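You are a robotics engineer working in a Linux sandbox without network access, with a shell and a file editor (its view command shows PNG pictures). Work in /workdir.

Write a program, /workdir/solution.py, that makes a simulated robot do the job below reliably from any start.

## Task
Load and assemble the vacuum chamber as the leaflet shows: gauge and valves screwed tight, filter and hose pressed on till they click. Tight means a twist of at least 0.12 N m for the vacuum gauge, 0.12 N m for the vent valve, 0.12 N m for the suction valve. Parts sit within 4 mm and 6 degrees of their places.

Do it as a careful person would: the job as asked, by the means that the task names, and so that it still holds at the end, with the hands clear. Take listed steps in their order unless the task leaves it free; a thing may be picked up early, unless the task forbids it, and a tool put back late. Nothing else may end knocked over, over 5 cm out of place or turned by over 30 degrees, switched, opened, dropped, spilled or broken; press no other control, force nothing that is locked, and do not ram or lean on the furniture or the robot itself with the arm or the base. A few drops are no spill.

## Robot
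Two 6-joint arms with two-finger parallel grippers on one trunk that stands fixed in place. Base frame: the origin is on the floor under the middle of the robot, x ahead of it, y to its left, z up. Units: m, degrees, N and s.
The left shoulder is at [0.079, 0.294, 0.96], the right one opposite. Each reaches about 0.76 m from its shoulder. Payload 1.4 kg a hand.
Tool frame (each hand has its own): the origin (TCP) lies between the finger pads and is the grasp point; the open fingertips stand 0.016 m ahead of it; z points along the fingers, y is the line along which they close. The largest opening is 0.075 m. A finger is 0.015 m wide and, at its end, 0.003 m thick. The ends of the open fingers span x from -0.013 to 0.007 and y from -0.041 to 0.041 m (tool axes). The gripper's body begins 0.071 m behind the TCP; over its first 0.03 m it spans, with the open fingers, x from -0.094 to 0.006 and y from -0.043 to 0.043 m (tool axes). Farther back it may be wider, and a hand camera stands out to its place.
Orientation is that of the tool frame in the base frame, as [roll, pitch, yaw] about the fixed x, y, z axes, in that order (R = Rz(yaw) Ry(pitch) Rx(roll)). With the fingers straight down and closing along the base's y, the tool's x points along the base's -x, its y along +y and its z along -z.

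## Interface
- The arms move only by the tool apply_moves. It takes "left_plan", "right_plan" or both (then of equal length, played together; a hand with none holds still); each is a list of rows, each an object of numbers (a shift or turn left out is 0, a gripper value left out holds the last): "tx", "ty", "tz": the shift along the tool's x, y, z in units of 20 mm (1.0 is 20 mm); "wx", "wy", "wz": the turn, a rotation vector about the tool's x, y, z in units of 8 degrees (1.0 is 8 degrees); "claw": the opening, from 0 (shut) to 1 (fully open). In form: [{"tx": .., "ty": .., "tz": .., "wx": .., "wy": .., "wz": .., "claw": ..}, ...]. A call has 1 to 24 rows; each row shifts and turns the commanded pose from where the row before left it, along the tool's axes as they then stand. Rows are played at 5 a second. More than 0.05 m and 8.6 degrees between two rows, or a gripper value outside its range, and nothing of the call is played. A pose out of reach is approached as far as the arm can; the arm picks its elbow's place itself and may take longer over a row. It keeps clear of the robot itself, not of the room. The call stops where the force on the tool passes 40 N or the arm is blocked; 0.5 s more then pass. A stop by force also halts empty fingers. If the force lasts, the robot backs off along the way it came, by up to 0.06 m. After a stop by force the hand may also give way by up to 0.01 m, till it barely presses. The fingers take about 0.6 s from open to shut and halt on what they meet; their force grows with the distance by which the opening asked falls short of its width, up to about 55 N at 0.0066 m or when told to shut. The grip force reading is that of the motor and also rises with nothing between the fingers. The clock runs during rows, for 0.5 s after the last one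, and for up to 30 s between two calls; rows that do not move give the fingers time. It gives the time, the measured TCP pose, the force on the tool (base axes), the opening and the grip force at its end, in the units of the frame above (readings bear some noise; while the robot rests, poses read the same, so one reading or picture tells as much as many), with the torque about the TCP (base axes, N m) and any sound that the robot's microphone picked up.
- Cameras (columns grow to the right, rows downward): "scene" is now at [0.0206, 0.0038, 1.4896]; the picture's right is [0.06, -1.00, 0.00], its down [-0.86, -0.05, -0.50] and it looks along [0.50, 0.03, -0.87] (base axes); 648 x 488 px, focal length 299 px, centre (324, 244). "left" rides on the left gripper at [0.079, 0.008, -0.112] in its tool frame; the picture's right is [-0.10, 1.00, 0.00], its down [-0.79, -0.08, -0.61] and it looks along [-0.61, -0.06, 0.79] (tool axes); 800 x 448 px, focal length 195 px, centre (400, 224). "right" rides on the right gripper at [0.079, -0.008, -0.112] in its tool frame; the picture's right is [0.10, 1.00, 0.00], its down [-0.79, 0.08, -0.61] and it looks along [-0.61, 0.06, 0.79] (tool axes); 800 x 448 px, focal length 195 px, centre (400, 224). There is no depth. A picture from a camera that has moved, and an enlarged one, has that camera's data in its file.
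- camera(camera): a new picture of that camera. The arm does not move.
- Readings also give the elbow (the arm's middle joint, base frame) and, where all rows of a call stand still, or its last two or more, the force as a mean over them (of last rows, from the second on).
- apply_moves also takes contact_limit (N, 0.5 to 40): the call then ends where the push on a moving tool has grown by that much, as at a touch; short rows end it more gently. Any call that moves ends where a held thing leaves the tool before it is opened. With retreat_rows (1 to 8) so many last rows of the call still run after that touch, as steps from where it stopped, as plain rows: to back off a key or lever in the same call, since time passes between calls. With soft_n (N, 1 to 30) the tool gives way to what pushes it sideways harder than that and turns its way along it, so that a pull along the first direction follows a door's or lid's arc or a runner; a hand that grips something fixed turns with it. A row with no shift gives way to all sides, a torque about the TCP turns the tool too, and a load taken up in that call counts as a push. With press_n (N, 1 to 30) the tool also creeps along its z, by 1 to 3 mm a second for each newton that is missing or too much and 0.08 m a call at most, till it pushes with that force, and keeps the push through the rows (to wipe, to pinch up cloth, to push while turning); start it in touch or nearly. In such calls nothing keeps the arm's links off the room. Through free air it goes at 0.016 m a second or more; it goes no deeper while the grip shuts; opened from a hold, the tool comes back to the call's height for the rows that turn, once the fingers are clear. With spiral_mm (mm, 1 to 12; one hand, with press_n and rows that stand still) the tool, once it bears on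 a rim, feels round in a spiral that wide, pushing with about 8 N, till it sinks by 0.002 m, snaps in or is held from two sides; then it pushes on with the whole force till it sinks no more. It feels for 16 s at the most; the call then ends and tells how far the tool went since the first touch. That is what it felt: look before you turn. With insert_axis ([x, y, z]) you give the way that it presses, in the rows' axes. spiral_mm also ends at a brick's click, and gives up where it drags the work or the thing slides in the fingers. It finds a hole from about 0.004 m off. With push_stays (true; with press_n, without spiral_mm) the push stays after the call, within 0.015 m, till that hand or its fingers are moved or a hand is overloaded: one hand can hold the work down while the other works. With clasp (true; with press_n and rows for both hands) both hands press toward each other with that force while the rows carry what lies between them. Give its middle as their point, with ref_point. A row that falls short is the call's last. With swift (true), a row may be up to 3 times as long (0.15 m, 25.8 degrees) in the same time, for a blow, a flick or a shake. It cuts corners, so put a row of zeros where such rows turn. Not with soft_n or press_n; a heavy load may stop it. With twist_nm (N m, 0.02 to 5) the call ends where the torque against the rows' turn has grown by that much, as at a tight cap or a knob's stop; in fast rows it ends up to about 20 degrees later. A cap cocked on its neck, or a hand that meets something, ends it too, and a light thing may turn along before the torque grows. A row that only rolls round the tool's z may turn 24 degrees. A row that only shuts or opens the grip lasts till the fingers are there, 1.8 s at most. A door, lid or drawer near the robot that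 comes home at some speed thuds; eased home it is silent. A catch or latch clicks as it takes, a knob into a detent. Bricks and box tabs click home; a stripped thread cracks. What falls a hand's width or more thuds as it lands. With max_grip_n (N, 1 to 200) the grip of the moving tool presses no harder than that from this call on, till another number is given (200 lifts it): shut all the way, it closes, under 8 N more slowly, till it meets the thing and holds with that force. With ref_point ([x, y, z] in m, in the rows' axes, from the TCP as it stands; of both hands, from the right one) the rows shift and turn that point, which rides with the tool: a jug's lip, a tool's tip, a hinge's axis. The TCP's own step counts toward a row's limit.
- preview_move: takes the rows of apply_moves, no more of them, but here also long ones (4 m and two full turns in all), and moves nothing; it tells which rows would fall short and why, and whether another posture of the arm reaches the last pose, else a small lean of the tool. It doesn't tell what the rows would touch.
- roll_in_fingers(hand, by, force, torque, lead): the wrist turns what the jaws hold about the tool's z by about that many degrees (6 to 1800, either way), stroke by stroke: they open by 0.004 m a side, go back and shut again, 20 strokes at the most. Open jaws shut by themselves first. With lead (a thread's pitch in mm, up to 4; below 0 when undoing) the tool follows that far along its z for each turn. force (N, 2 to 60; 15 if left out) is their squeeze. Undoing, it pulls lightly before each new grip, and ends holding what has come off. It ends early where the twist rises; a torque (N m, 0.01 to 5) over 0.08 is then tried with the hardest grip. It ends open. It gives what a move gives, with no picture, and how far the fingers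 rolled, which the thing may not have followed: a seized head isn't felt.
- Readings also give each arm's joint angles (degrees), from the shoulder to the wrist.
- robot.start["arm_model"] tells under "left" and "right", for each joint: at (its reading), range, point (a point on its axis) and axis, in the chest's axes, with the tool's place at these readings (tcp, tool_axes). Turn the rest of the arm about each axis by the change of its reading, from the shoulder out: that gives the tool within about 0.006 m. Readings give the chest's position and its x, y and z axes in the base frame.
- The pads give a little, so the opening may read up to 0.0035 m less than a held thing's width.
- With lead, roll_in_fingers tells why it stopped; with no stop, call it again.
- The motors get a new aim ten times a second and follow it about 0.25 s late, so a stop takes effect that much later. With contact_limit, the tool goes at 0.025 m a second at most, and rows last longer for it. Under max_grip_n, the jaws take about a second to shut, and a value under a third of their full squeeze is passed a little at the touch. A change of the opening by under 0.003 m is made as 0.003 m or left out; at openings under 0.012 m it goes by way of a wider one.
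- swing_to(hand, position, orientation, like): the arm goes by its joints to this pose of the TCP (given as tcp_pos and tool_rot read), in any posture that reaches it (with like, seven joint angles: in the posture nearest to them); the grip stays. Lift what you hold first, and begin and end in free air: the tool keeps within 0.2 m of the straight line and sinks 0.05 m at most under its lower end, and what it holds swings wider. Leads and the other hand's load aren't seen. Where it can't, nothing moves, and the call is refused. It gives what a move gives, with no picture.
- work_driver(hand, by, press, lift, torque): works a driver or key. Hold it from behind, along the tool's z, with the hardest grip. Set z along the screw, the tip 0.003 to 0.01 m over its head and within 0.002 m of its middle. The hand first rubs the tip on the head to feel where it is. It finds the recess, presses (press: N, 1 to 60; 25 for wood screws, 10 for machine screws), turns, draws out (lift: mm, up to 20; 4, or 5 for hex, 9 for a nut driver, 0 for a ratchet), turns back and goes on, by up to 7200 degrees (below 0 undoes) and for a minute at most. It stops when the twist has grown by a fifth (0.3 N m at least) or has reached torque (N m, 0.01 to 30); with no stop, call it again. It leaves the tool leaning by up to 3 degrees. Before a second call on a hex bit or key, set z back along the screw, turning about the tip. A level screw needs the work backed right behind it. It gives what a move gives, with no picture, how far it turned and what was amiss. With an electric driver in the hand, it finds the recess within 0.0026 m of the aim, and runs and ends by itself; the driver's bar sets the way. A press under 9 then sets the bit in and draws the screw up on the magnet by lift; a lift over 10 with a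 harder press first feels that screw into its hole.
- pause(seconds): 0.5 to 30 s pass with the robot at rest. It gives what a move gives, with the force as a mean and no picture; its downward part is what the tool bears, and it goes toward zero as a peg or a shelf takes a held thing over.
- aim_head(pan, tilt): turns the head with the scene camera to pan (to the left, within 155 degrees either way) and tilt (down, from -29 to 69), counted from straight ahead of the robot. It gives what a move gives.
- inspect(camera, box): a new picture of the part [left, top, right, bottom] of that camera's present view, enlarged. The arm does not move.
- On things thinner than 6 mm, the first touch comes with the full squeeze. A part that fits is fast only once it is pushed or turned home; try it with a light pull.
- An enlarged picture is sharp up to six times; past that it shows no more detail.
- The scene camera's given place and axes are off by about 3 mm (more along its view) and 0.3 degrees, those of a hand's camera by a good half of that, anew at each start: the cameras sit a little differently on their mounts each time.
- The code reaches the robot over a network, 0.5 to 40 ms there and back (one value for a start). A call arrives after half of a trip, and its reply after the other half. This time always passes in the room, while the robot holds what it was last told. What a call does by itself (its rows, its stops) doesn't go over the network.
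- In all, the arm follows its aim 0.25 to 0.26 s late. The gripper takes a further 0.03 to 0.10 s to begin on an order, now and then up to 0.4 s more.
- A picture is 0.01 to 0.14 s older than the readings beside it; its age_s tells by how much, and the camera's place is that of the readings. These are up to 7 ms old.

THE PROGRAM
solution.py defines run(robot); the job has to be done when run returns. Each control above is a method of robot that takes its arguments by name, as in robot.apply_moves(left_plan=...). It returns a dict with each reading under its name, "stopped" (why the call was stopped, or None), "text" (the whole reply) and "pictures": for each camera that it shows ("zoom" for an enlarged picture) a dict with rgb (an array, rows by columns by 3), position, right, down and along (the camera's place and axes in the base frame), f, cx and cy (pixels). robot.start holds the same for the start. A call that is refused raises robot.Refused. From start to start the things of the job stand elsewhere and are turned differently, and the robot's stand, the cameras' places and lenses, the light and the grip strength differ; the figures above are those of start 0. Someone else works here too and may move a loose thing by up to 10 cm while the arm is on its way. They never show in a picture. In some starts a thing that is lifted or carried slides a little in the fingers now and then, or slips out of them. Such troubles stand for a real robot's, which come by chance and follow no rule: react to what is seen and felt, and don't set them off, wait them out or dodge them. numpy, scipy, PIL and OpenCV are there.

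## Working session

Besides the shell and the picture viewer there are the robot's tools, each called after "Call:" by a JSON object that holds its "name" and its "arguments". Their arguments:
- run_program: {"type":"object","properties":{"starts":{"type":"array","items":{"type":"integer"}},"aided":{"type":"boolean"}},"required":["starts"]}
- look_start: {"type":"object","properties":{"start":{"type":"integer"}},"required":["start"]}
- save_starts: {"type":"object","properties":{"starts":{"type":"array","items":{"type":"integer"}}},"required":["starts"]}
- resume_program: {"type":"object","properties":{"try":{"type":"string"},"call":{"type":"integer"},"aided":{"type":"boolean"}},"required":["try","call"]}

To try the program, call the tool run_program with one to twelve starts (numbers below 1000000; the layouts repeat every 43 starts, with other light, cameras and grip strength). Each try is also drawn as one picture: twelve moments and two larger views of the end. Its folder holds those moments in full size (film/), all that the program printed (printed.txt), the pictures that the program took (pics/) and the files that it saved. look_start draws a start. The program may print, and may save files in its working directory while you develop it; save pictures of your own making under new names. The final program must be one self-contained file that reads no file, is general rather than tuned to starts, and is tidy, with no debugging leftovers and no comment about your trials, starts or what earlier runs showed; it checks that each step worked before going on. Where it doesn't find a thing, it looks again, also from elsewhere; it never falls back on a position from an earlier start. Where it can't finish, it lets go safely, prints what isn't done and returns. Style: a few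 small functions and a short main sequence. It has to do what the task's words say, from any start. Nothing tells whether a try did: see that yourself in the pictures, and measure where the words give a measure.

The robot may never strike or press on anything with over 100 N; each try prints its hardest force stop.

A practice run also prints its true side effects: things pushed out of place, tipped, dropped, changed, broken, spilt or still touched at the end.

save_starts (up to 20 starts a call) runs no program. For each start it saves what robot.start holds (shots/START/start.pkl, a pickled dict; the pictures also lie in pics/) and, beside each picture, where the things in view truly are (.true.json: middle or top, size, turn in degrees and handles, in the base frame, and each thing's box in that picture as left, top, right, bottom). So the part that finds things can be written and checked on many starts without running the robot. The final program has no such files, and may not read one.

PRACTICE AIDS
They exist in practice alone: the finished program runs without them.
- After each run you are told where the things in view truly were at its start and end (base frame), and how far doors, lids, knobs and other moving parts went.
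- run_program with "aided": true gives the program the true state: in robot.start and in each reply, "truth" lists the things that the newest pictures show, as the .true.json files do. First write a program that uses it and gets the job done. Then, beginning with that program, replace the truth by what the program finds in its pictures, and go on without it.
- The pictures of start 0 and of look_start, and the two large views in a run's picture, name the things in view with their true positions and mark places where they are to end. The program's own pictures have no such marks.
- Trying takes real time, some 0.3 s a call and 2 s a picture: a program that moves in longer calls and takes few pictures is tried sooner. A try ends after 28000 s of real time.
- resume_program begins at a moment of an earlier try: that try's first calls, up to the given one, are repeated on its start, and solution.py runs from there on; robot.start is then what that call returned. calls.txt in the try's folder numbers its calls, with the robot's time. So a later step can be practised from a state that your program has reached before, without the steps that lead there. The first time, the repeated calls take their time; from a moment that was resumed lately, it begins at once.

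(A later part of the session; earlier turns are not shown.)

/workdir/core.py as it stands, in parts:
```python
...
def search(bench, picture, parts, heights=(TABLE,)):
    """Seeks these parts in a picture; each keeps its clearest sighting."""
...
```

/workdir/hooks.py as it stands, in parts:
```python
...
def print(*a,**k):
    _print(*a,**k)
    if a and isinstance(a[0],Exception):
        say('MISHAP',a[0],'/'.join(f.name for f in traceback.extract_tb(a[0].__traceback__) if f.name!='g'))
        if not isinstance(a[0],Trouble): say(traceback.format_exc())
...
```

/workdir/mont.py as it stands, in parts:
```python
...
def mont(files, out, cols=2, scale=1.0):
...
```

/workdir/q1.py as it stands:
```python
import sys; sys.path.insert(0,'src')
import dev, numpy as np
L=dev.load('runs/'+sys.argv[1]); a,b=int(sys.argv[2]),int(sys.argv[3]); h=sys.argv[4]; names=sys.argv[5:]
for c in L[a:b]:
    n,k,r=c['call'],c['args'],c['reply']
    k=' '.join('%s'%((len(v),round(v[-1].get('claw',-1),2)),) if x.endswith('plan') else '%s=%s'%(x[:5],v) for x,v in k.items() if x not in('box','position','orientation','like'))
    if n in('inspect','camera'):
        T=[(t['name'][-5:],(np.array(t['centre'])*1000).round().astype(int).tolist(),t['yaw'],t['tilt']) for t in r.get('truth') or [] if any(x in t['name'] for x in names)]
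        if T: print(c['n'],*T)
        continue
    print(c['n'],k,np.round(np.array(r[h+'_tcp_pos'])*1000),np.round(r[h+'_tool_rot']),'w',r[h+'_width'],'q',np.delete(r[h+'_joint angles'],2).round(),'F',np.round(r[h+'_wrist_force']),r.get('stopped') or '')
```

```bash
cd /workdir && grep -n "DONE\|FWD\|MISHAP\|STATE\|survey" runs/037_start19/out.txt | cut -c1-200; echo; grep -n "DONE\|FWD\|MISHAP\|STATE\|survey" runs/037_start26/out.txt | cut -c1-200; echo;  grep -n "DONE\|FWD\|MISHAP\|STATE\|survey" runs/037_start31/out.txt | cut -c1-200
```

```text
3:[12 7s] < survey carr 5 gask 6 pump ? leaf ? firs 3 seco 3 lid 2 pot 4 hold 4 gaug 5 suct 4 vent 4 filt 9 coup 13
6:[30 75s] STATE 30 carrier
31:[71 161s] DONE carrier cpu 47
32:[71 161s] STATE 71 first cup
51:[99 229s] DONE first cup cpu 67
52:[99 229s] STATE 99 second cup
74:[132 307s] DONE second cup cpu 89
77:[142 312s] < survey gask 6 pump ? leaf 8 lid 2 pot 4 hold 4 gaug 5 suct 4 vent 4 filt 486 coup 13
78:[142 312s] STATE 142 gauge
87:[165 398s] FWD gauge cpu 123
88:[165 398s] STATE 165 suction valve
89:[165 398s] FWD suction valve cpu 123
90:[165 398s] STATE 165 vent valve
101:[188 467s] FWD vent valve cpu 145
102:[188 467s] STATE 188 filter
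103:[188 467s] FWD filter cpu 145
104:[188 467s] STATE 188 gasket
123:[218 523s] DONE gasket cpu 149
124:[218 523s] STATE 218 coupler
130:[218 523s] MISHAP no hand can get at the coupler do_stage/attempt/attempt/shift_aside
134:[231 534s] < survey pump ? leaf 20 lid 2 pot 2 hold 4 gaug 6 suct 4 vent 2 filt 696 coup 13
135:[231 534s] STATE 231 coupler
146:[242 589s] MISHAP the coupler has slid in the fingers do_stage/attempt/attempt/bring_forward/lay_down/inspect_load
152:[259 606s] < survey pump ? leaf 8 lid 2 pot 2 hold 4 gaug 6 suct 4 vent 2 filt 9 coup 13
153:[259 606s] STATE 259 coupler
154:[259 606s] FWD coupler cpu 225
155:[259 606s] STATE 259 lid
174:[288 694s] DONE lid cpu 233
177:[299 701s] < survey pump ? leaf 20 pot 5 hold 4 gaug 6 suct 4 vent 2 filt 9 coup 13
178:[299 701s] STATE 299 gauge
211:[348 796s] MISHAP the gauge is not seen on its stud do_stage/attempt/attempt/screw_on/start_thread
216:[362 810s] < survey pump ? leaf 20 pot 7 hold 4 gaug 4 suct 4 vent 2 filt 9 coup 13
217:[362 810s] STATE 362 suction valve
229:[375 879s] MISHAP the suction valve has slipped out of the fingers do_stage/attempt/attempt/screw_on/start_thread/bring/fetch/lay_down/travel/play/recover
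234:[389 890s] < survey pump ? leaf 7 pot 7 hold 4 gaug 4 suct 3 vent 2 filt 486 coup 13
235:[389 890s] STATE 389 vent valve
261:[430 988s] MISHAP the vent valve is not seen on its stud do_stage/attempt/attempt/screw_on/start_thread
267:[444 1001s] < survey pump ? leaf 7 pot 5 hold 4 gaug 3 suct 3 vent 3 filt 9 coup 13
268:[444 1001s] STATE 444 gauge
298:[484 1095s] MISHAP the gauge is not seen on its stud do_stage/attempt/attempt/screw_on/start_thread
304:[497 1103s] < survey pump ? leaf 7 pot 6 hold 4 gaug 4 suct 3 vent 4 filt 697 coup 13
305:[497 1103s] STATE 497 suction valve
365:[591 1292s] MISHAP the suction valve does not find its place on the lid do_stage/attempt/attempt/screw_on/start_thread/stand_on
373:[610 1318s] < survey pump ? leaf 20 pot 4 hold 4 gaug 3 suct 2 vent 3 filt 698 coup 13
374:[610 1318s] STATE 610 vent valve
393:[666 1463s] MISHAP the vent valve has left its stud do_stage/attempt/attempt/screw_on/tighten

3:[12 8s] < survey carr 3 gask 3 pump ? leaf 9 firs 4 seco 3 lid 4 pot 3 hold 5 gaug 5 suct 5 vent 4 filt 5 coup 10
6:[30 75s] STATE 30 carrier
28:[64 147s] DONE carrier cpu 55
29:[64 147s] STATE 64 first cup
51:[96 214s] DONE first cup cpu 64
52:[96 214s] STATE 96 second cup
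71:[124 280s] DONE second cup cpu 84
73:[134 286s] < survey gask 3 pump ? leaf 9 lid 4 pot 3 hold 5 gaug 5 suct 5 vent 4 filt 5 coup 10
74:[134 286s] STATE 134 gauge
75:[134 286s] FWD gauge cpu 108
76:[134 286s] STATE 134 suction valve
77:[134 286s] FWD suction valve cpu 108
78:[134 286s] STATE 134 vent valve
79:[134 286s] FWD vent valve cpu 108
80:[134 286s] STATE 134 filter
81:[134 286s] FWD filter cpu 108
82:[134 286s] STATE 134 gasket
104:[167 371s] DONE gasket cpu 113
105:[167 371s] STATE 167 coupler
106:[167 371s] FWD coupler cpu 113
107:[167 371s] STATE 167 lid
126:[201 445s] DONE lid cpu 119
129:[212 455s] < survey pump ? leaf 9 pot 3 hold 6 gaug 5 suct 5 vent 4 filt 5 coup 10
130:[212 455s] STATE 212 gauge
167:[270 580s] MISHAP the gauge is not seen on its stud do_stage/attempt/attempt/screw_on/start_thread
171:[283 589s] < survey pump ? leaf 9 pot 3 hold 5 gaug 3 suct 5 vent 4 filt 5 coup 10
172:[283 589s] STATE 283 suction valve
183:[293 660s] MISHAP no grasp on the suction valve holds up to a close look do_stage/attempt/attempt/screw_on/start_thread/bring/fetch/approach
187:[306 670s] < survey pump ? leaf 9 pot 3 hold 5 gaug 3 suct 5 vent 4 filt 5 coup 10
188:[306 670s] STATE 306 vent valve
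248:[392 803s] MISHAP the vent valve does not find its place on the lid do_stage/attempt/attempt/screw_on/start_thread/stand_on
254:[410 825s] < survey pump ? leaf 9 pot 5 hold 4 gaug 3 suct 5 vent 2 filt 6 coup 10
255:[410 825s] STATE 410 gauge
281:[445 907s] MISHAP the gauge is not seen on its stud do_stage/attempt/attempt/screw_on/start_thread
285:[458 916s] < survey pump ? leaf 9 pot 1 hold 5 gaug 4 suct 5 vent 2 filt 5 coup 10
286:[458 916s] STATE 458 suction valve
297:[468 985s] MISHAP no grasp on the suction valve holds up to a close look do_stage/attempt/attempt/screw_on/start_thread/bring/fetch/approach
301:[481 994s] < survey pump ? leaf 9 pot 1 hold 5 gaug 4 suct 5 vent 2 filt 5 coup 10
302:[481 994s] STATE 481 vent valve
328:[520 1082s] MISHAP the vent valve is not seen on its stud do_stage/attempt/attempt/screw_on/start_thread
333:[533 1091s] < survey pump ? leaf 9 pot 3 hold 5 gaug 4 suct 5 vent 315 filt 5 coup 10
334:[533 1091s] STATE 533 gauge
365:[572 1177s] MISHAP the gauge is not seen on its stud do_stage/attempt/attempt/screw_on/start_thread
370:[585 1185s] < survey pump ? leaf 9 pot 1 hold 5 gaug 17 suct 5 vent 318 filt 5 coup 10
371:[585 1185s] STATE 585 suction valve
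402:[626 1331s] MISHAP the lid is not where it was do_stage/attempt/attempt/screw_on/start_thread/stand_on/line_up/inspect_place/inspect_chamber

3:[12 8s] < survey carr 4 gask 5 pump ? leaf 13 firs 3 seco 2 lid 2 pot 4 hold 2 gaug 13 suct 6 vent 4 filt ? coup 9
6:[30 75s] STATE 30 carrier
14:[51 120s] < survey carr 4 gask 5 pump ? leaf 13 firs 3 seco 2 lid 2 pot 4 hold 2 gaug 13 suct 6 vent 4 filt 345 coup 138
33:[78 200s] DONE carrier cpu 91
34:[78 200s] STATE 78 first cup
53:[104 269s] DONE first cup cpu 118
54:[104 269s] STATE 104 second cup
62:[113 304s] MISHAP the second cup has slipped out of the fingers do_stage/attempt/attempt/load_cup/seat/bring/fetch/pick/rise/line/line/play/recover
68:[126 311s] < survey gask 5 pump ? leaf 13 seco 3 lid 2 pot 3 hold 2 gaug 13 suct 6 vent 4 filt 345 coup ---
69:[126 311s] STATE 126 second cup
88:[153 396s] DONE second cup cpu 187
91:[163 401s] < survey gask 5 pump ? leaf 13 lid 2 pot 1 hold 2 gaug 13 suct 6 vent 4 filt 345 coup 371
92:[163 401s] STATE 163 gauge
93:[163 401s] FWD gauge cpu 223
94:[163 401s] STATE 163 suction valve
95:[163 401s] FWD suction valve cpu 225
96:[163 401s] STATE 163 vent valve
97:[163 401s] FWD vent valve cpu 226
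98:[163 401s] STATE 163 filter
99:[163 401s] FWD filter cpu 226
100:[163 401s] STATE 163 gasket
116:[185 467s] DONE gasket cpu 230
117:[185 467s] STATE 185 coupler
124:[214 492s] FWD coupler cpu 244
125:[214 492s] STATE 214 lid
141:[236 535s] DONE lid cpu 249
145:[246 541s] < survey pump ? leaf 13 pot 4 hold 2 gaug 13 suct 18 vent 4 filt 309 coup 348
146:[246 541s] STATE 246 gauge
183:[299 638s] MISHAP the gauge is not seen on its stud do_stage/attempt/attempt/screw_on/start_thread
189:[312 647s] < survey pump ? leaf 14 pot 4 hold 2 gaug 3 suct 18 vent 1 filt 348 coup 354
190:[312 647s] STATE 312 suction valve
198:[324 708s] MISHAP no hand can take the suction valve toward its place do_stage/attempt/attempt/screw_on/start_thread/bring/fetch/approach
204:[337 716s] < survey pump ? leaf 13 pot 4 hold 2 gaug 3 suct 6 vent 1 filt 307 coup 354
205:[337 716s] STATE 337 vent valve
267:[436 904s] MISHAP the vent valve does not find its place on the lid do_stage/attempt/attempt/screw_on/start_thread/stand_on
275:[454 925s] < survey pump ? leaf 13 pot 7 hold 2 gaug 3 suct 6 vent 3 filt 910 coup 354
276:[454 925s] STATE 454 gauge
339:[545 1069s] MISHAP the gauge does not find its place on the lid do_stage/attempt/attempt/screw_on/start_thread/stand_on
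346:[565 1103s] < survey pump ? leaf 13 pot 4 hold 2 gaug 4 suct 6 vent 3 filt 910 coup 354
347:[565 1103s] STATE 565 suction valve
418:[681 1319s] MISHAP the suction valve is not seen on its stud do_stage/attempt/attempt/screw_on/start_thread
424:[694 1327s] < survey pump ? leaf 13 pot 4 hold 2 gaug 4 suct 48 vent 3 filt 347 coup 354
425:[694 1327s] STATE 694 vent valve
485:[785 1477s] MISHAP the vent valve does not find its place on the lid do_stage/attempt/attempt/screw_on/start_thread/stand_on
493:[804 1501s] < survey pump ? leaf 13 pot 7 hold 2 gaug 4 suct 49 vent 2 filt 371 coup 354
494:[804 1501s] STATE 804 gauge
512:[828 1588s] MISHAP a pose is out of the right arm's reach do_stage/attempt/attempt/screw_on/start_thread/bring/fetch/pick/creep/aims_along
```

```bash
cd /workdir && sed -n 124,153p runs/037_start19/out.txt | cut -c1-190; echo; sed -n 172,186p runs/037_start26/out.txt | cut -c1-190; echo;  sed -n 190,200p runs/037_start31/out.txt | cut -c1-190; sed -n 494,513p runs/037_start31/out.txt | cut -c1-190; ls runs/037_start31/film runs/037_start31/pics | head -30; cat mont.py
```

```text
[218 523s] STATE 218 coupler
[218 523s] > approach coupler
[218 523s]  TROUBLE in approach no hand can take the coupler toward its place
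[218 523s] < approach ? TypeError("'NoneType' object is not subscriptable")
[218 523s] > shift_aside coupler
[218 523s]  TROUBLE in shift_aside no hand can get at the coupler
[218 523s] MISHAP no hand can get at the coupler do_stage/attempt/attempt/shift_aside
[218 523s] > clear_hands
[231 534s]  < search 
[231 534s]  < search filter 0.31 [251.9 649.2   1.3] tilt 97/92
[231 534s] < survey pump ? leaf 20 lid 2 pot 2 hold 4 gaug 6 suct 4 vent 2 filt 696 coup 13
[231 534s] STATE 231 coupler
[231 534s] > approach coupler
[233 569s]  < inspect_part left coupler ('f0233_part_coupler.jpg [0.78]', '[11.8 -2.3 -0.6] tilt 90/90')
[233 569s] < approach coupler left [554. 206. 758.] pitch 30 yaw -92 cost 2.3 open 46 hold [-0.1 -7.8 11. ] -> left [557. 288. 761.] pitch 30 yaw 0
[233 569s] > pick
[236 579s]  < inspect_part left coupler ('f0236_part_coupler.jpg [0.74]', '[11.2 -1.9 -0.1] tilt 90/90')
[240 585s]  < inspect_load left ('f0240_load_coupler.jpg [0.79]', '[10.7 -3.1  1.4] tilt 89/89', 'w 20.7')
[240 585s] > lay_down left
[242 589s]   TROUBLE in inspect_load the coupler has slid in the fingers
[242 589s]  < inspect_load left ('f0242_load_coupler.jpg [0.11]', '[-2.2  7.4 16.5] tilt 91/134', 'w 20.2')
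[242 589s]  TROUBLE in lay_down the coupler has slid in the fingers
[242 589s] MISHAP the coupler has slid in the fingers do_stage/attempt/attempt/bring_forward/lay_down/inspect_load
[242 589s] > clear_hands
[242 589s]  > put_back left
[245 598s]   TEXT stopped in row 12 (left hand): the force on the tool changed by as much as was asked; the commanded pose now lies on the row's line, as far along as the tool go
[259 606s]  < search 
[259 606s]  < search filter 0.29 [-2.9 -9.3  4.9] tilt 120/92
[259 606s] < survey pump ? leaf 8 lid 2 pot 2 hold 4 gaug 6 suct 4 vent 2 filt 9 coup 13
[259 606s] STATE 259 coupler

[283 589s] STATE 283 suction valve
[283 589s] > start_thread suction valve lid
[283 589s]  > approach suction valve
[285 624s]   < inspect_part right suction valve ('f0285_part_suction_valve.jpg [0.83]', '[-4.1 -3.6 -1.6] tilt 89/91')
[287 635s]   < inspect_part right suction valve ('f0287_part_suction_valve.jpg [0.7]', '[-3.8 -2.4  0.3] tilt 90/91')
[289 642s]   < inspect_part right suction valve ('f0289_part_suction_valve.jpg [0.83]', '[-4.9 -6.2 -2.2] tilt 89/91')
[291 654s]   < inspect_part right suction valve ('f0291_part_suction_valve.jpg [0.7]', '[-3.7 -2.4  0.1] tilt 89/91')
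[293 660s]   < inspect_part right suction valve ('f0293_part_suction_valve.jpg [0.84]', '[-4.9 -6.1 -1.7] tilt 89/91')
[293 660s]   TROUBLE in approach no grasp on the suction valve holds up to a close look
[293 660s]  < approach ? TypeError("'NoneType' object is not subscriptable")
[293 660s]  TROUBLE in start_thread no grasp on the suction valve holds up to a close look
[293 660s] MISHAP no grasp on the suction valve holds up to a close look do_stage/attempt/attempt/screw_on/start_thread/bring/fetch/approach
[293 660s] > clear_hands
[306 670s]  < search 
[306 670s]  < search gauge 0.64 [-0.5 -3.4  1.7] tilt 67/68

[312 647s] STATE 312 suction valve
[312 647s] > start_thread suction valve lid
[312 647s]  > approach suction valve
[312 647s]   TROUBLE in approach no hand can take the suction valve toward its place
[312 647s]  < approach ? TypeError("'NoneType' object is not subscriptable")
[312 647s]  TROUBLE in start_thread no hand can take the suction valve toward its place
[312 647s] > shift_aside suction valve
[312 647s]  > move_roughly
[324 708s] MISHAP no hand can take the suction valve toward its place do_stage/attempt/attempt/screw_on/start_thread/bring/fetch/approach
[324 708s] > clear_hands
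[337 716s]  < search 
[804 1501s] STATE 804 gauge
[804 1501s] > start_thread gauge lid
[804 1501s]  > approach gauge
[806 1535s]   < inspect_part left gauge ('f0806_part_gauge.jpg [0.76]', '[-4.1 -6.5 -1. ] tilt 67/68')
[806 1535s]  < approach gauge left [241.  81. 770.] pitch -33 yaw 45 cost 1.9 open 72 hold [-6.8 -0.9 36.8] -> left [475.  73. 773.] pitch -32 yaw 63
[806 1535s]  > pick
[808 1542s]   < inspect_part left gauge ('f0808_part_gauge.jpg [0.8]', '[-4.  -6.8 -1.3] tilt 67/68')
[812 1548s]   < inspect_load left ('f0812_load_gauge.jpg [0.81]', '[-3.2 -6.5 -0.1] tilt 67/68', 'w 46.4')
[812 1548s]  > lay_down left
[814 1553s]   < inspect_load left ('f0814_load_gauge.jpg [0.79]', '[-2.4 -5.4 -1.6] tilt 92/92', 'w 46.4')
[819 1562s]  > approach gauge
[823 1575s]   < inspect_part right gauge ('f0823_part_gauge.jpg [0.31]', '[-40.4 -16.1   7. ] tilt 32/68')
[825 1579s]   < inspect_part right gauge ('f0825_part_gauge.jpg [0.35]', '[-35.2 -11.3   5.9] tilt 15/68')
[825 1579s]  < approach gauge right [459.  80. 779.] pitch 25 yaw -2 cost 0.5 open 72 hold [ 0.  0. 38.] -> right [430. -87. 884.] pitch 10 yaw -8
[825 1579s]  > pick
[828 1588s]   < inspect_part right gauge ('f0828_part_gauge.jpg [0.36]', '[-32.9 -13.5   4.2] tilt 19/68')
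[828 1588s]   TROUBLE in pick a pose is out of the right arm's reach
[828 1588s]  TROUBLE in start_thread a pose is out of the right arm's reach
[828 1588s] MISHAP a pose is out of the right arm's reach do_stage/attempt/attempt/screw_on/start_thread/bring/fetch/pick/creep/aims_along
[828 1588s] cpu 692
runs/037_start31/film:
00_0s.png
01_64s.png
02_120s.png
03_217s.png
04_312s.png
05_461s.png
06_683s.png
07_925s.png
08_1104s.png
09_1293s.png
10_1501s.png
11_1589s.png

runs/037_start31/pics:
000_left.json
000_left.png
000_right.json
000_right.png
000_scene.json
000_scene.png
005_scene.json
005_scene.png
006_zoom.json
006_zoom.png
007_zoom.json
007_zoom.png
008_zoom.json
008_zoom.png
009_zoom.json
import sys, cv2, numpy as np
def mont(files, out, cols=2, scale=1.0):
    ims=[cv2.imread(f) if isinstance(f,str) else f for f in files]
    ims=[cv2.resize(i,None,fx=scale,fy=scale,interpolation=cv2.INTER_CUBIC if scale>1 else cv2.INTER_AREA) if scale!=1 else i for i in ims]
    h=max(i.shape[0] for i in ims); w=max(i.shape[1] for i in ims)
    rows=(len(ims)+cols-1)//cols
    M=np.zeros((rows*h,cols*w,3),np.uint8)
    for k,i in enumerate(ims):
        M[(k//cols)*h:(k//cols)*h+i.shape[0],(k%cols)*w:(k%cols)*w+i.shape[1]]=i
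    cv2.imwrite(out,M)
if __name__=='__main__':
    mont(sys.argv[4:],sys.argv[1],int(sys.argv[2]),float(sys.argv[3]))
```

```bash
cd /workdir && grep -h "search [a-z]" runs/037_start31/out.txt | cut -c1-110 | head -24; python - <<'E'
import re,glob,numpy as np
good=[];bad=[]
for f in glob.glob('runs/03[0-7]_start*/out.txt'):
    for l in open(f):
        m=re.search(r"inspect_part \w+ (.*?) \('\S+ \[([\d.]+)\]', '\[(.*?)\] tilt (\d+)/(\d+)",l)
        if m and m[1] in('gauge','suction valve','vent valve','filter','coupler'):
            e=np.array(m[3].split(),float); wrong=np.hypot(*e[:2])>(22 if m[1]=='coupler' else 14) or abs(int(m[4])-int(m[5]))>15
            (bad if wrong else good).append((float(m[2]),m[1][:4],f[5:-8]))
print(len(good),sorted(good)[:14]); print(sorted(bad)[::-1][:20])
E
python - <<'E'
import cv2,sys; sys.path.insert(0,'/workdir')
from mont import mont
mont(['/workdir/runs/037_start31/film/%s'%n for n in ('00_0s.png','02_120s.png','04_312s.png','06_683s.png')],'/workdir/v.png',2,1)
E
```

```text
[12 8s]  < search filter 0.34 none
[51 120s]  < search coupler 0.26 [134.9 -29.2   7.4] tilt 85/90
[126 311s]  < search second cup 0.73 [-1.3 -3.   0.7] tilt 0/0
[126 311s]  < search filter 0.40 [343.2  36.7   3.3] tilt 108/92
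[126 311s]  < search coupler 0.00 none
[163 401s]  < search coupler 0.25 [ 264.8 -260.1    4.5] tilt 95/90
[194 470s] < search coupler 0.25 [ 264.8 -260.1    4.5] tilt 95/90
[203 482s] < search coupler 0.25 [ 264.8 -260.1    4.5] tilt 95/90
[214 492s] < search coupler 0.58 [158.  -50.9   0.9] tilt 83/90
[246 541s]  < search filter 0.34 [307.2  38.9   4.5] tilt 116/92
[246 541s]  < search coupler 0.50 [ 137.3 -320.8  159.5] tilt 83/90
[312 647s]  < search gauge 0.71 [-2.4 -2.7  0.6] tilt 67/68
[312 647s]  < search filter 0.31 [250.8 242.   -0.1] tilt 90/92
[312 647s]  < search coupler 0.46 [ 127.2 -330.8  159.3] tilt 83/90
[337 716s]  < search gauge 0.70 [-2.4 -2.7  0.6] tilt 67/68
[337 716s]  < search filter 0.34 [305.3  37.6   4.1] tilt 114/92
[337 716s]  < search coupler 0.46 [ 127.2 -330.8  159.2] tilt 83/90
[454 925s]  < search gauge 0.70 [-2.9 -2.6  0.7] tilt 67/68
[454 925s]  < search filter 0.31 [389.  823.    4.7] tilt 119/92
[454 925s]  < search coupler 0.47 [ 127.1 -330.9  159.3] tilt 83/90
[565 1103s]  < search filter 0.31 [388.9 823.    4.8] tilt 119/92
[565 1103s]  < search coupler 0.47 [ 127.1 -330.9  159.4] tilt 83/90
[694 1327s]  < search suction valve 0.45 [-46.7 -14.1 103.4] tilt 111/92
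[694 1327s]  < search filter 0.32 [249.7 241.6   0.6] tilt 94/92
513 [(0.05, 'gaug', '034_start7'), (0.1, 'filt', '037_start2'), (0.29, 'coup', '032_start25'), (0.31, 'vent', '034_start13'), (0.34, 'suct', '035_start64'), (0.4, 'suct', '032_start20'), (0.43, 'suct', '035_start26'), (0.44, 'vent', '034_start13'), (0.45, 'suct', '037_start26'), (0.47, 'gaug', '035_start2'), (0.49, 'filt', '034_start7'), (0.49, 'suct', '034_start3'), (0.49, 'suct', '035_start1'), (0.49, 'suct', '037_start3')]
[(0.47, 'suct', '034_start13'), (0.44, 'gaug', '035_start6'), (0.43, 'suct', '035_start1'), (0.42, 'suct', '034_start20'), (0.41, 'suct', '032_start20'), (0.39, 'gaug', '035_start2'), (0.37, 'vent', '034_start3'), (0.37, 'vent', '034_start13'), (0.37, 'suct', '034_start13'), (0.36, 'suct', '035_start10'), (0.36, 'gaug', '037_start31'), (0.35, 'gaug', '037_start31'), (0.35, 'coup', '032_start14'), (0.34, 'gaug', '035_start2'), (0.34, 'gaug', '035_start2'), (0.31, 'suct', '034_start20'), (0.31, 'gaug', '037_start31'), (0.31, 'gaug', '035_start2'), (0.22, 'coup', '034_start5'), (0.21, 'suct', '034_start20')]
```

View /workdir/v.png

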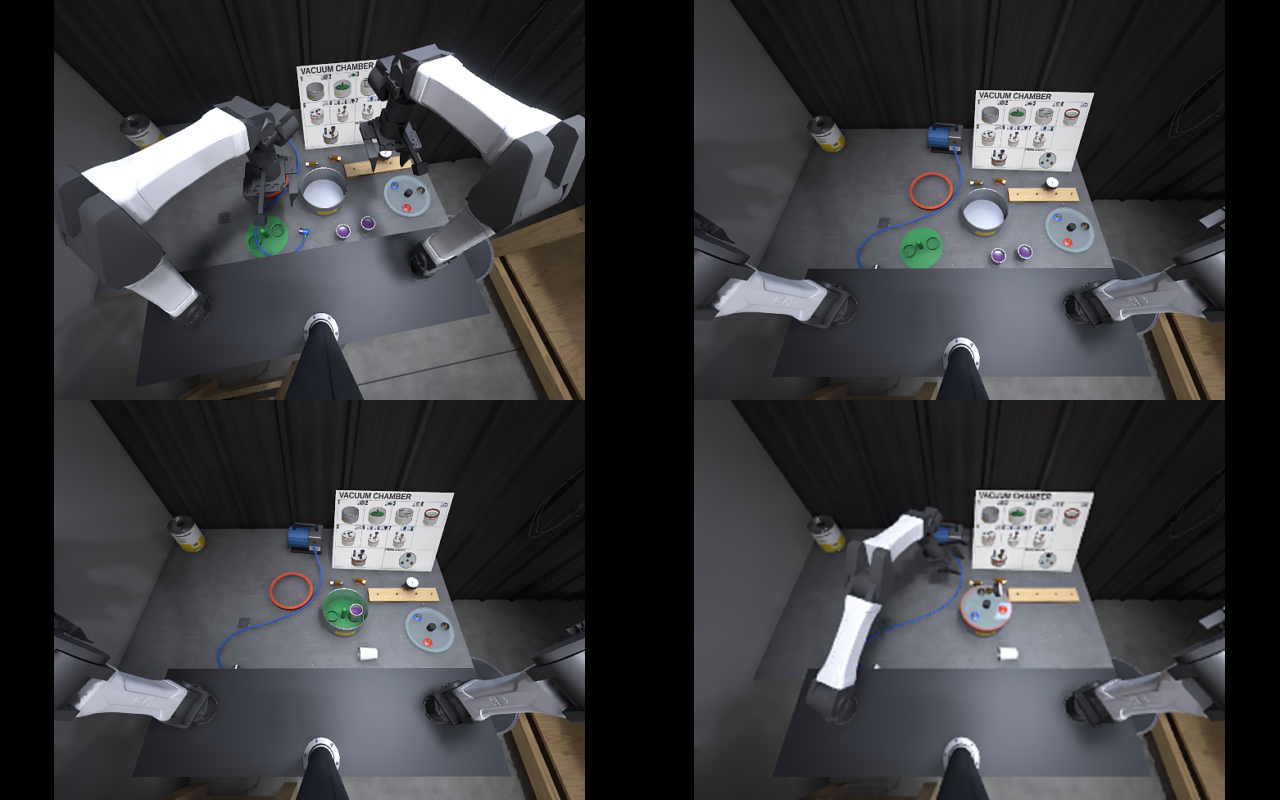

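```bash
cd /workdir && sed -n 3,15p runs/037_start31/out.txt | cut -c1-200; python q1.py 037_start31 30 42 left coupler filter 2>&1 | cut -c1-200; grep -n "coupler" runs/037_start31/out.txt | sed -n 1,12p | cut -c1-150; grep END runs/037_start31/out.txt
```

```text
[12 8s] < survey carr 4 gask 5 pump ? leaf 13 firs 3 seco 2 lid 2 pot 4 hold 2 gaug 13 suct 6 vent 4 filt ? coup 9
[21 57s] < calibrate left (array([ 0.3,  0.1, -0.5, -0.3,  0.8,  4.2]), array([ 0.6, -3. ,  1.9]))
[30 75s] < calibrate right (array([ 1.1,  0. , -0.1, -2.6,  3.9,  0.6]), array([ 1.3, -3.6,  2.5]))
[30 75s] STATE 30 carrier
[30 75s] > lift_hose_off carrier
[30 75s]  TROUBLE in lift_hose_off no hand can take the hose off the carrier
[30 75s] > lead_hose_away carrier
[30 75s]  > shift_aside coupler
[30 75s]   > move_roughly
[51 120s]  < search 
[51 120s]  < search coupler 0.26 [134.9 -29.2   7.4] tilt 85/90
[51 120s] < survey carr 4 gask 5 pump ? leaf 13 firs 3 seco 2 lid 2 pot 4 hold 2 gaug 13 suct 6 vent 4 filt 345 coup 138
[51 120s] > approach carrier
30 (16, -1) [184. 564. 997.] [ 180.   15. -115.] w 0.075 q [-65.   0. 100.  65.  90.   0.] F [0. 1. 0.] 
31 (24, 0.72) [243.  12. 807.] [180.  -0.  84.] w 0.0541 q [ 62.  33. 103.  44.  91. -34.] F [-0.  1.  0.] 
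32 (15, -1) [242.  15. 787.] [180.  -1.  84.] w 0.0541 q [ 62.  35. 105.  41.  91. -34.] F [-1. -0.  0.] 
33 (7, -1) conta=10 [240.  16. 764.] [180.  -1.  84.] w 0.0541 q [ 62.  38. 106.  36.  91. -34.] F [-0.  2.  9.] 
34 (2, 0.0) max_g=20 [243.  18. 762.] [179.  -2.  84.] w 0.0224 q [ 62.  39. 106.  36.  92. -34.] F [-0.  2.  7.] 
35 (20, -1) [244.  19. 962.] [179.  -2.  83.] w 0.0214 q [ 62.  23.  81.  77.  92. -35.] F [ 0.  0. -1.] 
36 (12, -1) [301. 343. 963.] [180.  -2.  84.] w 0.0214 q [  1.  -8. 116.  72.  92. -95.] F [ 1. -1. -1.] 
37 (24, -1) conta=10 [298. 343. 841.] [-179.   -2.   83.] w 0.0214 q [  1.   2. 137.  42.  92. -95.] F [ 0. -1.  1.] 
38 (16, -1) conta=10 [294. 344. 762.] [-179.   -1.   83.] w 0.0214 q [  1.  17. 144.  20.  91. -96.] F [-0. -1.  5.] 
39 (1, -1) [294. 344. 762.] [-179.   -1.   83.] w 0.0214 q [  0.  16. 144.  20.  91. -96.] F [-0. -2.  2.] 
40 (2, 0.45) max_g=200 [296. 344. 762.] [-180.   -1.   83.] w 0.0334 q [  1.  17. 144.  19.  91. -96.] F [-0. -1.  3.] 
41 (5, -1) [298. 345. 803.] [-180.   -1.   83.] w 0.0334 q [  0.   8. 141.  31.  91. -97.] F [ 1. -0. -2.] 
10:[30 75s]  > shift_aside coupler
13:[51 120s]  < search coupler 0.26 [134.9 -29.2   7.4] tilt 85/90
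67:[126 311s]  < search coupler 0.00 none
90:[163 401s]  < search coupler 0.25 [ 264.8 -260.1    4.5] tilt 95/90
117:[185 467s] STATE 185 coupler
119:[194 470s] < search coupler 0.25 [ 264.8 -260.1    4.5] tilt 95/90
121:[203 482s] < search coupler 0.25 [ 264.8 -260.1    4.5] tilt 95/90
123:[214 492s] < search coupler 0.58 [158.  -50.9   0.9] tilt 83/90
124:[214 492s] FWD coupler cpu 244
144:[246 541s]  < search coupler 0.50 [ 137.3 -320.8  159.5] tilt 83/90
188:[312 647s]  < search coupler 0.46 [ 127.2 -330.8  159.3] tilt 83/90
203:[337 716s]  < search coupler 0.46 [ 127.2 -330.8  159.2] tilt 83/90
[829 1588s] END chamber pot [0. 0. 0.] -90.0 0
[829 1588s] END cup carrier [ 0.  1. -2.] -90.0 0
[829 1588s] END silicone cup [ 1. 43. -3.] -166.0 0
[829 1588s] END silicone cup [-142.  -73.  -21.] 176.0 86
[829 1588s] END rim gasket [ 0. -1. 39.] -147.0 0
[829 1588s] END chamber lid [-1. -2. 60.] -76.0 0
[829 1588s] END vacuum gauge [123. 176. -22.] -70.0 68
[829 1588s] END vent valve [ -73. -192.  -32.] -32.0 91
[829 1588s] END suction valve [-62. 164. -29.] -93.0 92
[829 1588s] END air filter [105. -21. -33.] 128.0 92
[829 1588s] END hose coupler [-194.  366.  -31.] 87.0 90
[829 1588s] END fittings holder [  95. -240.  -30.] -90.0 0
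```

```bash
cd /workdir && grep -h "MISHAP.*slipped" runs/*/out.txt | sed -e 's/.*MISHAP the //; s/ has slipped.*\/\([a-z_]*\/[a-z_]*\/[a-z_]*\/[a-z_]*\/[a-z_]*\)$/ \1/' | sort | uniq -c; grep -l "DONE second cup" runs/*/out.txt | wc -l; grep -H "MISHAP.*slipped" runs/*/out.txt | cut -c1-90; cat runs/037_start31/printed.txt | head; sed -n 55,63p runs/037_start31/out.txt | cut -c1-170; python q1.py 037_start31 108 114 right "silicone cup" | cut -c1-220
```

```text
      1 gasket seat/bring/travel/play/recover
      1 hose rise/line/line/play/recover
      1 second cup rise/line/line/play/recover
      1 suction valve fetch/lay_down/travel/play/recover
36
runs/037_start17/out.txt:[79 203s] MISHAP the hose has slipped out of the fingers do_stage
runs/037_start19/out.txt:[375 879s] MISHAP the suction valve has slipped out of the finger
runs/037_start30/out.txt:[154 359s] MISHAP the gasket has slipped out of the fingers do_st
runs/037_start31/out.txt:[113 304s] MISHAP the second cup has slipped out of the fingers d
the second cup has slipped out of the fingers
the gauge is not seen on its stud
no hand can take the suction valve toward its place
the vent valve does not find its place on the lid
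the gauge does not find its place on the lid
the suction valve is not seen on its stud
the vent valve does not find its place on the lid
a pose is out of the right arm's reach
[104 269s] > approach second cup
[106 282s]  < inspect_part right second cup ('f0106_part_second_cup.jpg [0.86]', '[-3.4 -3.7  0.2] tilt 0/0')
[106 282s] < approach second cup right [ 226. -212.  804.] pitch -10 yaw 0 cost 1.6 open 70 hold [ 0.  0. 65.] -> right [375. -46. 814.] pitch -10 yaw -70
[106 282s] > pick
[109 297s]  < inspect_part right second cup ('f0109_part_second_cup.jpg [0.86]', '[-3.9 -3.5  0.2] tilt 0/0')
[112 303s]  TEXT stopped in row 5 (right hand): the held thing left the tool; the commanded pose is now the measured one
[113 304s]  TROUBLE in pick the second cup has slipped out of the fingers
[113 304s] MISHAP the second cup has slipped out of the fingers do_stage/attempt/attempt/load_cup/seat/bring/fetch/pick/rise/line/line/play/recover
[113 304s] > clear_hands
108 (15, -1) [ 225. -207.  833.] [177. -14. 180.] w 0.0698 q [ 19.  14. 130.  49.  83.  19.] F [ 1. -0.  0.] 
109 ('e cup', [376, -126, 779], 5.0, 0) ('e cup', [229, -208, 769], 114.0, 0)
110 (6, 0.93) conta=12 [ 225. -207.  809.] [177. -14. 180.] w 0.0698 q [ 19.  18. 132.  43.  83.  19.] F [-1.  0.  1.] 
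111 (2, 0.0) max_g=10 [ 224. -208.  806.] [177. -14. 179.] w 0.0435 q [ 19.  18. 132.  43.  83.  19.] F [ 0.  0. -1.] 
112 (5, -1) [ 225. -207.  850.] [177. -14. 179.] w 0.033 q [ 19.  11. 128.  53.  83.  19.] F [ 1. -1. -0.] stopped in row 5 (right hand): the held thing left the tool; the commanded pose is now the measured one
113 hand=right [ 225. -207.  850.] [177. -14. 179.] w 0.0238 q [ 19.  11. 128.  53.  83.  19.] F [-0.  0. -0.] 
```

```bash
cd /workdir && for s in 6 3; do echo == $s; grep "inspect_place\|DONE\|MISHAP\|sits\|press\|> stand_on\|> true_up\|> take_hold" runs/037_start$s/out.txt | sed -n '/DONE lid/,$p' | sed -e "s/('f[^ ]*jpg//; s/< inspect_place//; s/do_stage.attempt.attempt//" | cut -c1-150; done
```

```text
== 6
[234 551s] DONE lid cpu 182
[310 695s]  > stand_on right lid
[313 695s]     right lid foot [-2.2 -5.2 66.6] true [-3.1 -8.1 67.3]
[319 707s]     right lid foot [-0.3 -0.1 31. ] true [-1.6 -1.9 32.3]
[325 712s]    right lid foot [-0.3  0.3 23.2] true [ 0.   0.  24.3]
[333 719s]  < sits right gauge lid (True, 'f0333_sits_gauge.jpg [0.56]', '[-1.2 -0.8  2.4] tilt 0/0', array([1. , 0.9, 0. ]))
[419 854s] < sits right gauge lid (True, 'f0419_sits_gauge.jpg [0.78]', '[-2.7 -3.8  0.6] tilt 0/0', array([-0.4,  0.3,  0. ]))
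[420 854s] > true_up lid
[420 854s] DONE gauge cpu 279
[435 904s]  > stand_on right lid
[438 904s]     right lid foot [-7.  -9.2 53.8] true [-8.1 -8.1 53.5]
[445 919s]     right lid foot [ 0.1  0.5 34. ] true [-0.8  1.5 34.5]
[451 923s]    right lid foot [ 0.4  0.3 27. ] true [-0.7  1.3 26.5]
[456 926s]     right lid foot [-3.1  1.4 49.6] true [-2.9  2.4 48.5]
[463 941s]     right lid foot [ 1.   1.2 34.3] true [ 0.1  1.8 33.5]
[467 945s]     right lid foot [-0.2 -0.3 33.2] true [-0.9  0.8 32.5]
[473 949s]    right lid foot [ 0.2 -0.1 27.6] true [-1.   1.  26.5]
[478 951s]     right lid foot [ 1.7  1.  42.6] true [-0.1  1.3 42.5]
[482 955s]     right lid foot [-1.1 -0.7 33.9] true [-2.   0.1 33.5]
[487 963s]     right lid foot [ 0.4  0.8 34.1] true [-1.1  1.1 33.5]
[493 967s]    right lid foot [ 0.5  0.5 26.7] true [ 0.1  0.9 26.5]
[501 974s]  < sits right suction valve lid (True, 'f0501_sits_suction_valve.jpg [0.62]', '[-3.5 -5.2  5.1] tilt 0/0', array([1.8, 1.3, 0. ]))
[588 1106s] < sits right suction valve lid (True, 'f0588_sits_suction_valve.jpg [0.56]', '[-6.7 -5.1  1.8] tilt 0/0', array([-0.4, -0.5,  0. ]))
[589 1106s] > true_up lid
[589 1106s] DONE suction valve cpu 309
[620 1194s]  > stand_on right lid
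[623 1194s]     right lid foot [-2.9 -3.9 54.4] true [-3.6 -5.6 56.5]
[628 1202s]     right lid foot [-0.7  0.4 32.3] true [-0.8 -1.4 34.5]
[634 1208s]    right lid foot [ 0.   0.5 24.4] true [-0.6 -1.  25.5]
[642 1215s]  < sits right vent valve lid (True, 'f0642_sits_vent_valve.jpg [0.4]', '[-1.2 -4.2  1.8] tilt 0/0', array([0.4, 0.1, 0. ]))
[734 1354s] < sits right vent valve lid (True, 'f0734_sits_vent_valve.jpg [0.53]', '[-2.7 -6.6  1.3] tilt 0/0', array([-0.4, -0.9,  0. ]))
[735 1354s] > true_up lid
[735 1354s] DONE vent valve cpu 347
[764 1444s] > stand_on right lid
[767 1444s]    right lid foot [ -2.6  -4.8 109.6] true [ -3.2  -6.1 111.5]
[774 1460s]    right lid foot [-1.  -0.7 88.8] true [-1.5 -0.9 89.6]
[780 1471s]    right lid foot [ 0.5  0.6 90.1] true [-0.6  0.  90.6]
[786 1478s]   right lid foot [-0.4 -0.2 63.3] true [-0.7 -0.1 65.6]
[787 1480s]  press 3 off [ 0.2 -2.  -1.3] deg 0.4 F [1.4, 1.0, 4.5] w 16.5 None
[788 1480s]  press 7 off [-0.6 -1.1 -2.5] deg 0.8 F [-0.6, -0.5, 6.7] w 16.5 None
[789 1481s]  press 11 off [-0.1 -1.7 -3.6] deg 1.0 F [2.6, 0.8, 12.5] w 16.5 None
[790 1482s]  press 15 off [ 0.1 -1.2 -5.2] deg 1.0 F [2.7, 0.7, 16.1] w 16.5 None
[794 1487s] > true_up lid
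[794 1487s] DONE filter cpu 380
[801 1512s] MISHAP the fingers missed the coupler /shift_aside/move_roughly
[819 1563s] MISHAP the fingers missed the coupler /shift_aside/move_roughly
[837 1607s] MISHAP the fingers missed the coupler /shift_aside/move_roughly
[857 1660s] MISHAP the fingers missed the coupler /shift_aside/move_roughly
[877 1702s] MISHAP the left hand was stopped /press_on/bring/fetch/pick/creep
[897 1762s] MISHAP the fingers missed the coupler /shift_aside/move_roughly
[915 1811s] MISHAP the fingers missed the coupler /shift_aside/move_roughly
[933 1863s] MISHAP the fingers missed the coupler /shift_aside/move_roughly
== 3
[188 429s] DONE lid cpu 145
[210 489s]  > stand_on right lid
[213 489s]     right lid foot [ 1.6 -3.3 51.8] true [ 0.6 -3.  51.3]
[219 500s]     right lid foot [ 0.1  0.3 33.4] true [-0.3  0.  33.3]
[225 505s]    right lid foot [-15.5  -1.   25.4] true [-13.5  -2.1  25.3]
[230 513s]     right lid foot [-1.1  0.6 49.4] true [-1.6 -1.  51.3]
[238 531s]     right lid foot [-0.2 -1.7 32.8] true [-0.7 -2.  33.3]
[242 536s]     right lid foot [-0.2  0.9 34.7] true [-1.5 -1.  36.3]
[248 542s]    right lid foot [-3.4  3.4 30.9] true [-3.5  2.  32.3]
[253 545s]     right lid foot [ 0.7  3.3 51.6] true [-0.7  2.  52.3]
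[259 556s]     right lid foot [-0.5 -0.2 32.5] true [-1.5 -1.  33.3]
[265 562s]    right lid foot [-4.1  3.8 27.9] true [-3.6  2.  29.3]
[270 565s]     right lid foot [ 0.9  1.1 47.9] true [-0.5 -0.  48.3]
[277 580s]     right lid foot [-1.8  2.2 28.8] true [-3.6 -0.  29.3]
[283 593s]     right lid foot [ 0.1 -0.7 33.6] true [-1.7 -1.  34.3]
[289 598s]    right lid foot [-2.3  2.3 28. ] true [-2.3  1.  29.3]
[296 605s]   TROUBLE in sits the lid is not where it was
[296 605s]  < sits right gauge lid (None, 'f0296_sits_gauge.jpg [0.07]', '[17.1 21.7 13.9] tilt 0/68', array([ 0., -0.,  0.]))
[296 605s] MISHAP the gauge is not seen on its stud /screw_on/start_thread
[340 729s]  > stand_on left lid
[343 729s]     left lid foot [-3.   3.2 57.5] true [-3.6  4.1 58.5]
[348 737s]     left lid foot [-0.  -1.6 33.5] true [ 0.4  0.2 34.5]
[352 746s]     left lid foot [-0.1  0.1 33.2] true [ 0.3  1.4 33.5]
[358 751s]    left lid foot [ 1.  -5.2 27.6] true [-0.9 -3.3 29.5]
[363 754s]     left lid foot [-2.1  2.5 46.7] true [-2.2  4.5 47.5]
[368 762s]     left lid foot [ 0.7  0.1 33.4] true [ 0.6  1.5 34.5]
[374 767s]    left lid foot [ 1.1 -6.5 27.6] true [-0.3 -3.8 29.5]
[379 771s]     left lid foot [-0.2  0.9 47.6] true [-0.4  2.8 48.5]
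[384 779s]     left lid foot [ 0.6 -1.1 33.9] true [ 0.4  0.9 35.5]
[388 783s]     left lid foot [-0.  -0.2 34. ] true [ 0.4  0.9 35.5]
[394 788s]    left lid foot [ 1.4 -6.1 27.3] true [-0.5 -3.5 29.5]
[399 792s]     left lid foot [-0.5 -0.1 48.3] true [-0.5  1.8 49.5]
[404 799s]     left lid foot [ 0.6  0.7 33.7] true [ 0.5  2.8 35.5]
[408 804s]     left lid foot [ 0.1 -1.1 32.8] true [ 0.4  0.8 33.5]
[414 809s]    left lid foot [ 1.  -4.7 27.4] true [-0.6 -2.3 29.5]
[421 815s]   TROUBLE in sits the lid is not where it was
[421 815s]  < sits left suction valve lid (None, 'f0421_sits_suction_valve.jpg [0.08]', '[-27.  -30.8  30.2] tilt 0/95', array([0., 0., 0.]))
[421 815s] MISHAP the suction valve is not seen on its stud /screw_on/start_thread
[447 889s]  > stand_on right lid
[450 889s]     right lid foot [ 3.5  1.6 61.5] true [ 2.4 -0.  63.5]
[455 897s]     right lid foot [ 0.9  1.6 33.2] true [ 0.3 -0.1 35.5]
[461 908s]     right lid foot [-1.  -0.5 32.4] true [-1.8 -2.2 33.5]
[467 913s]    right lid foot [-0.4  3.  27.6] true [ 0.1  1.3 29.5]
[472 916s]     right lid foot [-0.8  0.8 44.8] true [-0.8 -1.3 46.5]
[477 924s]     right lid foot [ 0.  -0.3 34.5] true [-0.9 -1.4 35.5]
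[483 929s]    right lid foot [-0.7  0.3 29. ] true [-0.2 -1.  30.5]
[488 932s]     right lid foot [-0.9  0.6 46.3] true [-0.9 -1.5 47.5]
[494 944s]     right lid foot [ 0.2  0.4 32.7] true [ 0.1 -1.4 34.5]
[500 949s]    right lid foot [ 1.1  0.4 28.9] true [ 0.8 -1.1 29.5]
[505 952s]     right lid foot [-0.1  0.5 45.2] true [-0.9 -1.4 46.5]
[509 956s]     right lid foot [-0.   0.7 33.5] true [-0.8 -0.3 34.5]
[515 961s]    right lid foot [ 0.1  3.1 30.3] true [ 0.   1.1 30.5]
[517 965s] MISHAP the vent valve does not find its place on the lid /screw_on/start_thread/stand_on
[548 1051s]  > stand_on right lid
[551 1051s]     right lid foot [-1.1 -5.4 59.1] true [-2.  -5.8 59.3]
[557 1063s]     right lid foot [ 0.9  0.4 33.6] true [-0.7  1.1 34.3]
[562 1070s]     right lid foot [ 1.3  0.5 33.3] true [ 0.4  1.1 34.3]
[566 1074s]     right lid foot [ 0.6  0.3 33.3] true [-0.6  1.1 33.3]
[572 1079s]    right lid foot [-4.9  3.9 28.8] true [-5.7  4.4 29.3]
[577 1082s]     right lid foot [ 0.9  0.8 42.7] true [-0.5  1.1 43.3]
[581 1086s]     right lid foot [-0.4  0.6 34.2] true [-1.7  1.1 36.3]
[587 1091s]    right lid foot [-3.8  3.4 29.3] true [-4.9  3.3 29.3]
[592 1094s]     right lid foot [ 0.1  1.  46.2] true [-0.6  1.1 47.3]
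[596 1099s]     right lid foot [-0.3 -0.5 33.6] true [-1.6  0.1 34.3]
[602 1104s]    right lid foot [-3.8  4.3 29.6] true [-5.   4.3 30.3]
[607 1107s]     right lid foot [ 1.2  1.2 45.8] true [-0.1  2.1 46.3]
[612 1115s]     right lid foot [-1.4 -0.5 34.6] true [-2.9  0.2 35.3]
[617 1122s]     right lid foot [ 1.2  0.2 34.3] true [ 0.2  1.1 35.3]
[622 1130s]     right lid foot [-1.  -0.  33.7] true [-1.8  0.2 34.3]
[628 1135s]    right lid foot [-5.7  4.2 28.8] true [-6.8  4.4 29.3]
[630 1138s] MISHAP the gauge does not find its place on the lid /screw_on/start_thread/stand_on
[659 1227s]  > stand_on left lid
[662 1227s]     left lid foot [-1.2 -1.7 59.8] true [-5.  -2.5 60.5]
[667 1235s]     left lid foot [ 2.  -0.4 33.6] true [-2.9 -1.7 35.5]
[671 1239s]     left lid foot [-0.5 -0.4 34.3] true [-4.8 -1.7 35.5]
[677 1244s]    left lid foot [-0.2 -3.5 29.2] true [-3.1 -5.1 29.5]
[682 1248s]     left lid foot [-2.7 -1.6 47.8] true [-6.3 -2.7 49.5]
[686 1252s]     left lid foot [-2.   0.6 34.7] true [-5.2 -0.7 35.5]
[691 1260s]     left lid foot [-0.2 -0.6 32.6] true [-3.1 -1.9 33.5]
[697 1265s]    left lid foot [ 1.7 -0.2 28.9] true [-1.1 -2.  29.5]
[702 1269s]     left lid foot [ 1.6 -1.7 44.5] true [-2.  -2.2 45.5]
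[706 1273s]     left lid foot [-1.6 -0.3 32.9] true [-3.8 -1.4 33.5]
[710 1277s]     left lid foot [-0.3  0.2 32.7] true [-2.7 -0.7 33.5]
[716 1282s]    left lid foot [-3.8 -1.  21.1] true [-4.6 -2.8 21.5]
[724 1289s]   TROUBLE in sits the suction valve is not seen in its place
[724 1289s]  < sits left suction valve lid (None, 'f0724_sits_suction_valve.jpg [0.13]', '[-2.  -6.8  9.6] tilt 1/14', array([-0.5, -0.5,  0.2]))
[724 1289s] MISHAP the suction valve is not seen on its stud /screw_on/start_thread
[748 1360s]  > stand_on right lid
[751 1360s]     right lid foot [-1.9  2.8 60.4] true [-2.8  0.5 61.5]
[758 1375s]     right lid foot [ 0.9  0.4 33.3] true [ 0.2 -0.6 34.5]
[763 1383s]     right lid foot [-0.3  1.  32.5] true [ 0.2 -0.4 34.5]
[769 1388s]    right lid foot [-0.7  3.3 27.9] true [ 0.1  1.3 29.5]
[774 1392s]     right lid foot [-0.5  1.7 45.3] true [-0.9  0.3 46.5]
[779 1399s]     right lid foot [-0.1  0.3 34.2] true [-0.8 -1.5 35.5]
[785 1404s]    right lid foot [-0.6  1.9 28.5] true [ 0.   0.2 30.5]
[790 1408s]     right lid foot [-0.9  1.5 46.9] true [-0.9  0.3 48.5]
[794 1412s]     right lid foot [ 0.1  0.5 34.4] true [-0.8 -0.6 35.5]
[800 1417s]    right lid foot [-0.2  2.4 28.7] true [ 0.   1.2 29.5]
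[805 1420s]     right lid foot [-0.7  1.7 47.4] true [-0.9  0.3 48.5]
[811 1431s]     right lid foot [-1.1 -0.1 35. ] true [-1.  -1.8 36.5]
[815 1435s]     right lid foot [-0.1 -0.4 34.7] true [ 0.1 -1.7 36.5]
[821 1441s]    right lid foot [ 1.4  2.8 28.7] true [ 1.1  1.3 29.5]
[829 1447s]   TROUBLE in sits the vent valve is not seen in its place
[829 1447s]  < sits right vent valve lid (None, 'f0829_sits_vent_valve.jpg [0.05]', '[46.3 -9.5 22.5] tilt 1/93', array([-1.2, -2.5, -0.6]))
[829 1447s] MISHAP the vent valve is not seen on its stud /screw_on/start_thread
[852 1508s]  > stand_on right lid
[855 1508s]     right lid foot [ 6.   4.3 58.6] true [ 6.1  3.8 59.3]
[860 1516s]     right lid foot [-0.7 -1.1 33.7] true [-1.  -1.9 34.3]
[867 1530s]     right lid foot [ 1.2  0.5 28. ] true [ 2.3 -0.  29.3]
[873 1542s]     right lid foot [-0.2 -0.9 32.8] true [ 0.6 -1.  34.3]
[879 1546s]    right lid foot [-3.   2.2 27.9] true [-1.8  2.2 29.3]
[884 1550s]     right lid foot [ 2.6  0.8 43.6] true [ 3.3  0.9 44.3]
[892 1568s]     right lid foot [-0.3 -0.3 32.6] true [ 0.3 -0.9 34.3]
[898 1573s]    right lid foot [-1.4  2.7 29.5] true [-2.7  2.2 29.3]
[903 1576s]     right lid foot [ 1.9  0.7 41.8] true [ 2.4  1.  43.3]
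[908 1583s]     right lid foot [-0.6 -0.1 35.6] true [ 0.5 -0.9 37.3]
[914 1589s]    right lid foot [-1.6  3.2 30.5] true [-2.2  2.3 30.3]
[919 1592s]     right lid foot [ 1.5  0.7 48.3] true [ 1.7  0.  50.3]
[925 1603s]     right lid foot [-0.8 -1.1 32.7] true [-0.5 -1.9 34.3]
[930 1611s]     right lid foot [-0.2  0.5 34. ] true [ 0.6  0.1 35.3]
[936 1616s]    right lid foot [-2.9  3.7 29.1] true [-2.   3.3 29.3]
[938 1619s] MISHAP the gauge does not find its place on the lid /screw_on/start_thread/stand_on
[969 1713s]  > stand_on left lid
[972 1713s]     left lid foot [ 2.8 -4.8 56.9] true [ 1.4 -5.2 58.5]
[978 1724s]     left lid foot [ 1.5  0.1 33.4] true [-0.3 -0.1 36.5]
[984 1735s]     left lid foot [-0.5  0.8 33.5] true [-2.2  1.  36.5]
[990 1740s]    left lid foot [-1.4 -3.1 26.3] true [-2.3 -3.3 29.5]
[995 1743s]     left lid foot [-1.7  2.2 45.9] true [-3.1  1.9 49.5]
[1000 1751s]     left lid foot [ 0.7 -0.1 34. ] true [-0.3 -0.1 37.5]
[1006 1756s]    left lid foot [ 0.2 -2.7 26.4] true [-1.3 -3.3 29.5]
[1014 1763s]   TROUBLE in sits the suction valve is not seen in its place
[1014 1763s]  < sits left suction valve lid (None, 'f1014_sits_suction_valve.jpg [0.08]', '[-23.8 -21.3  28.9] tilt 2/93', array([-1. , -0.5, -0.1]))
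[1014 1763s] MISHAP the suction valve is not seen on its stud /screw_on/start_thread
```

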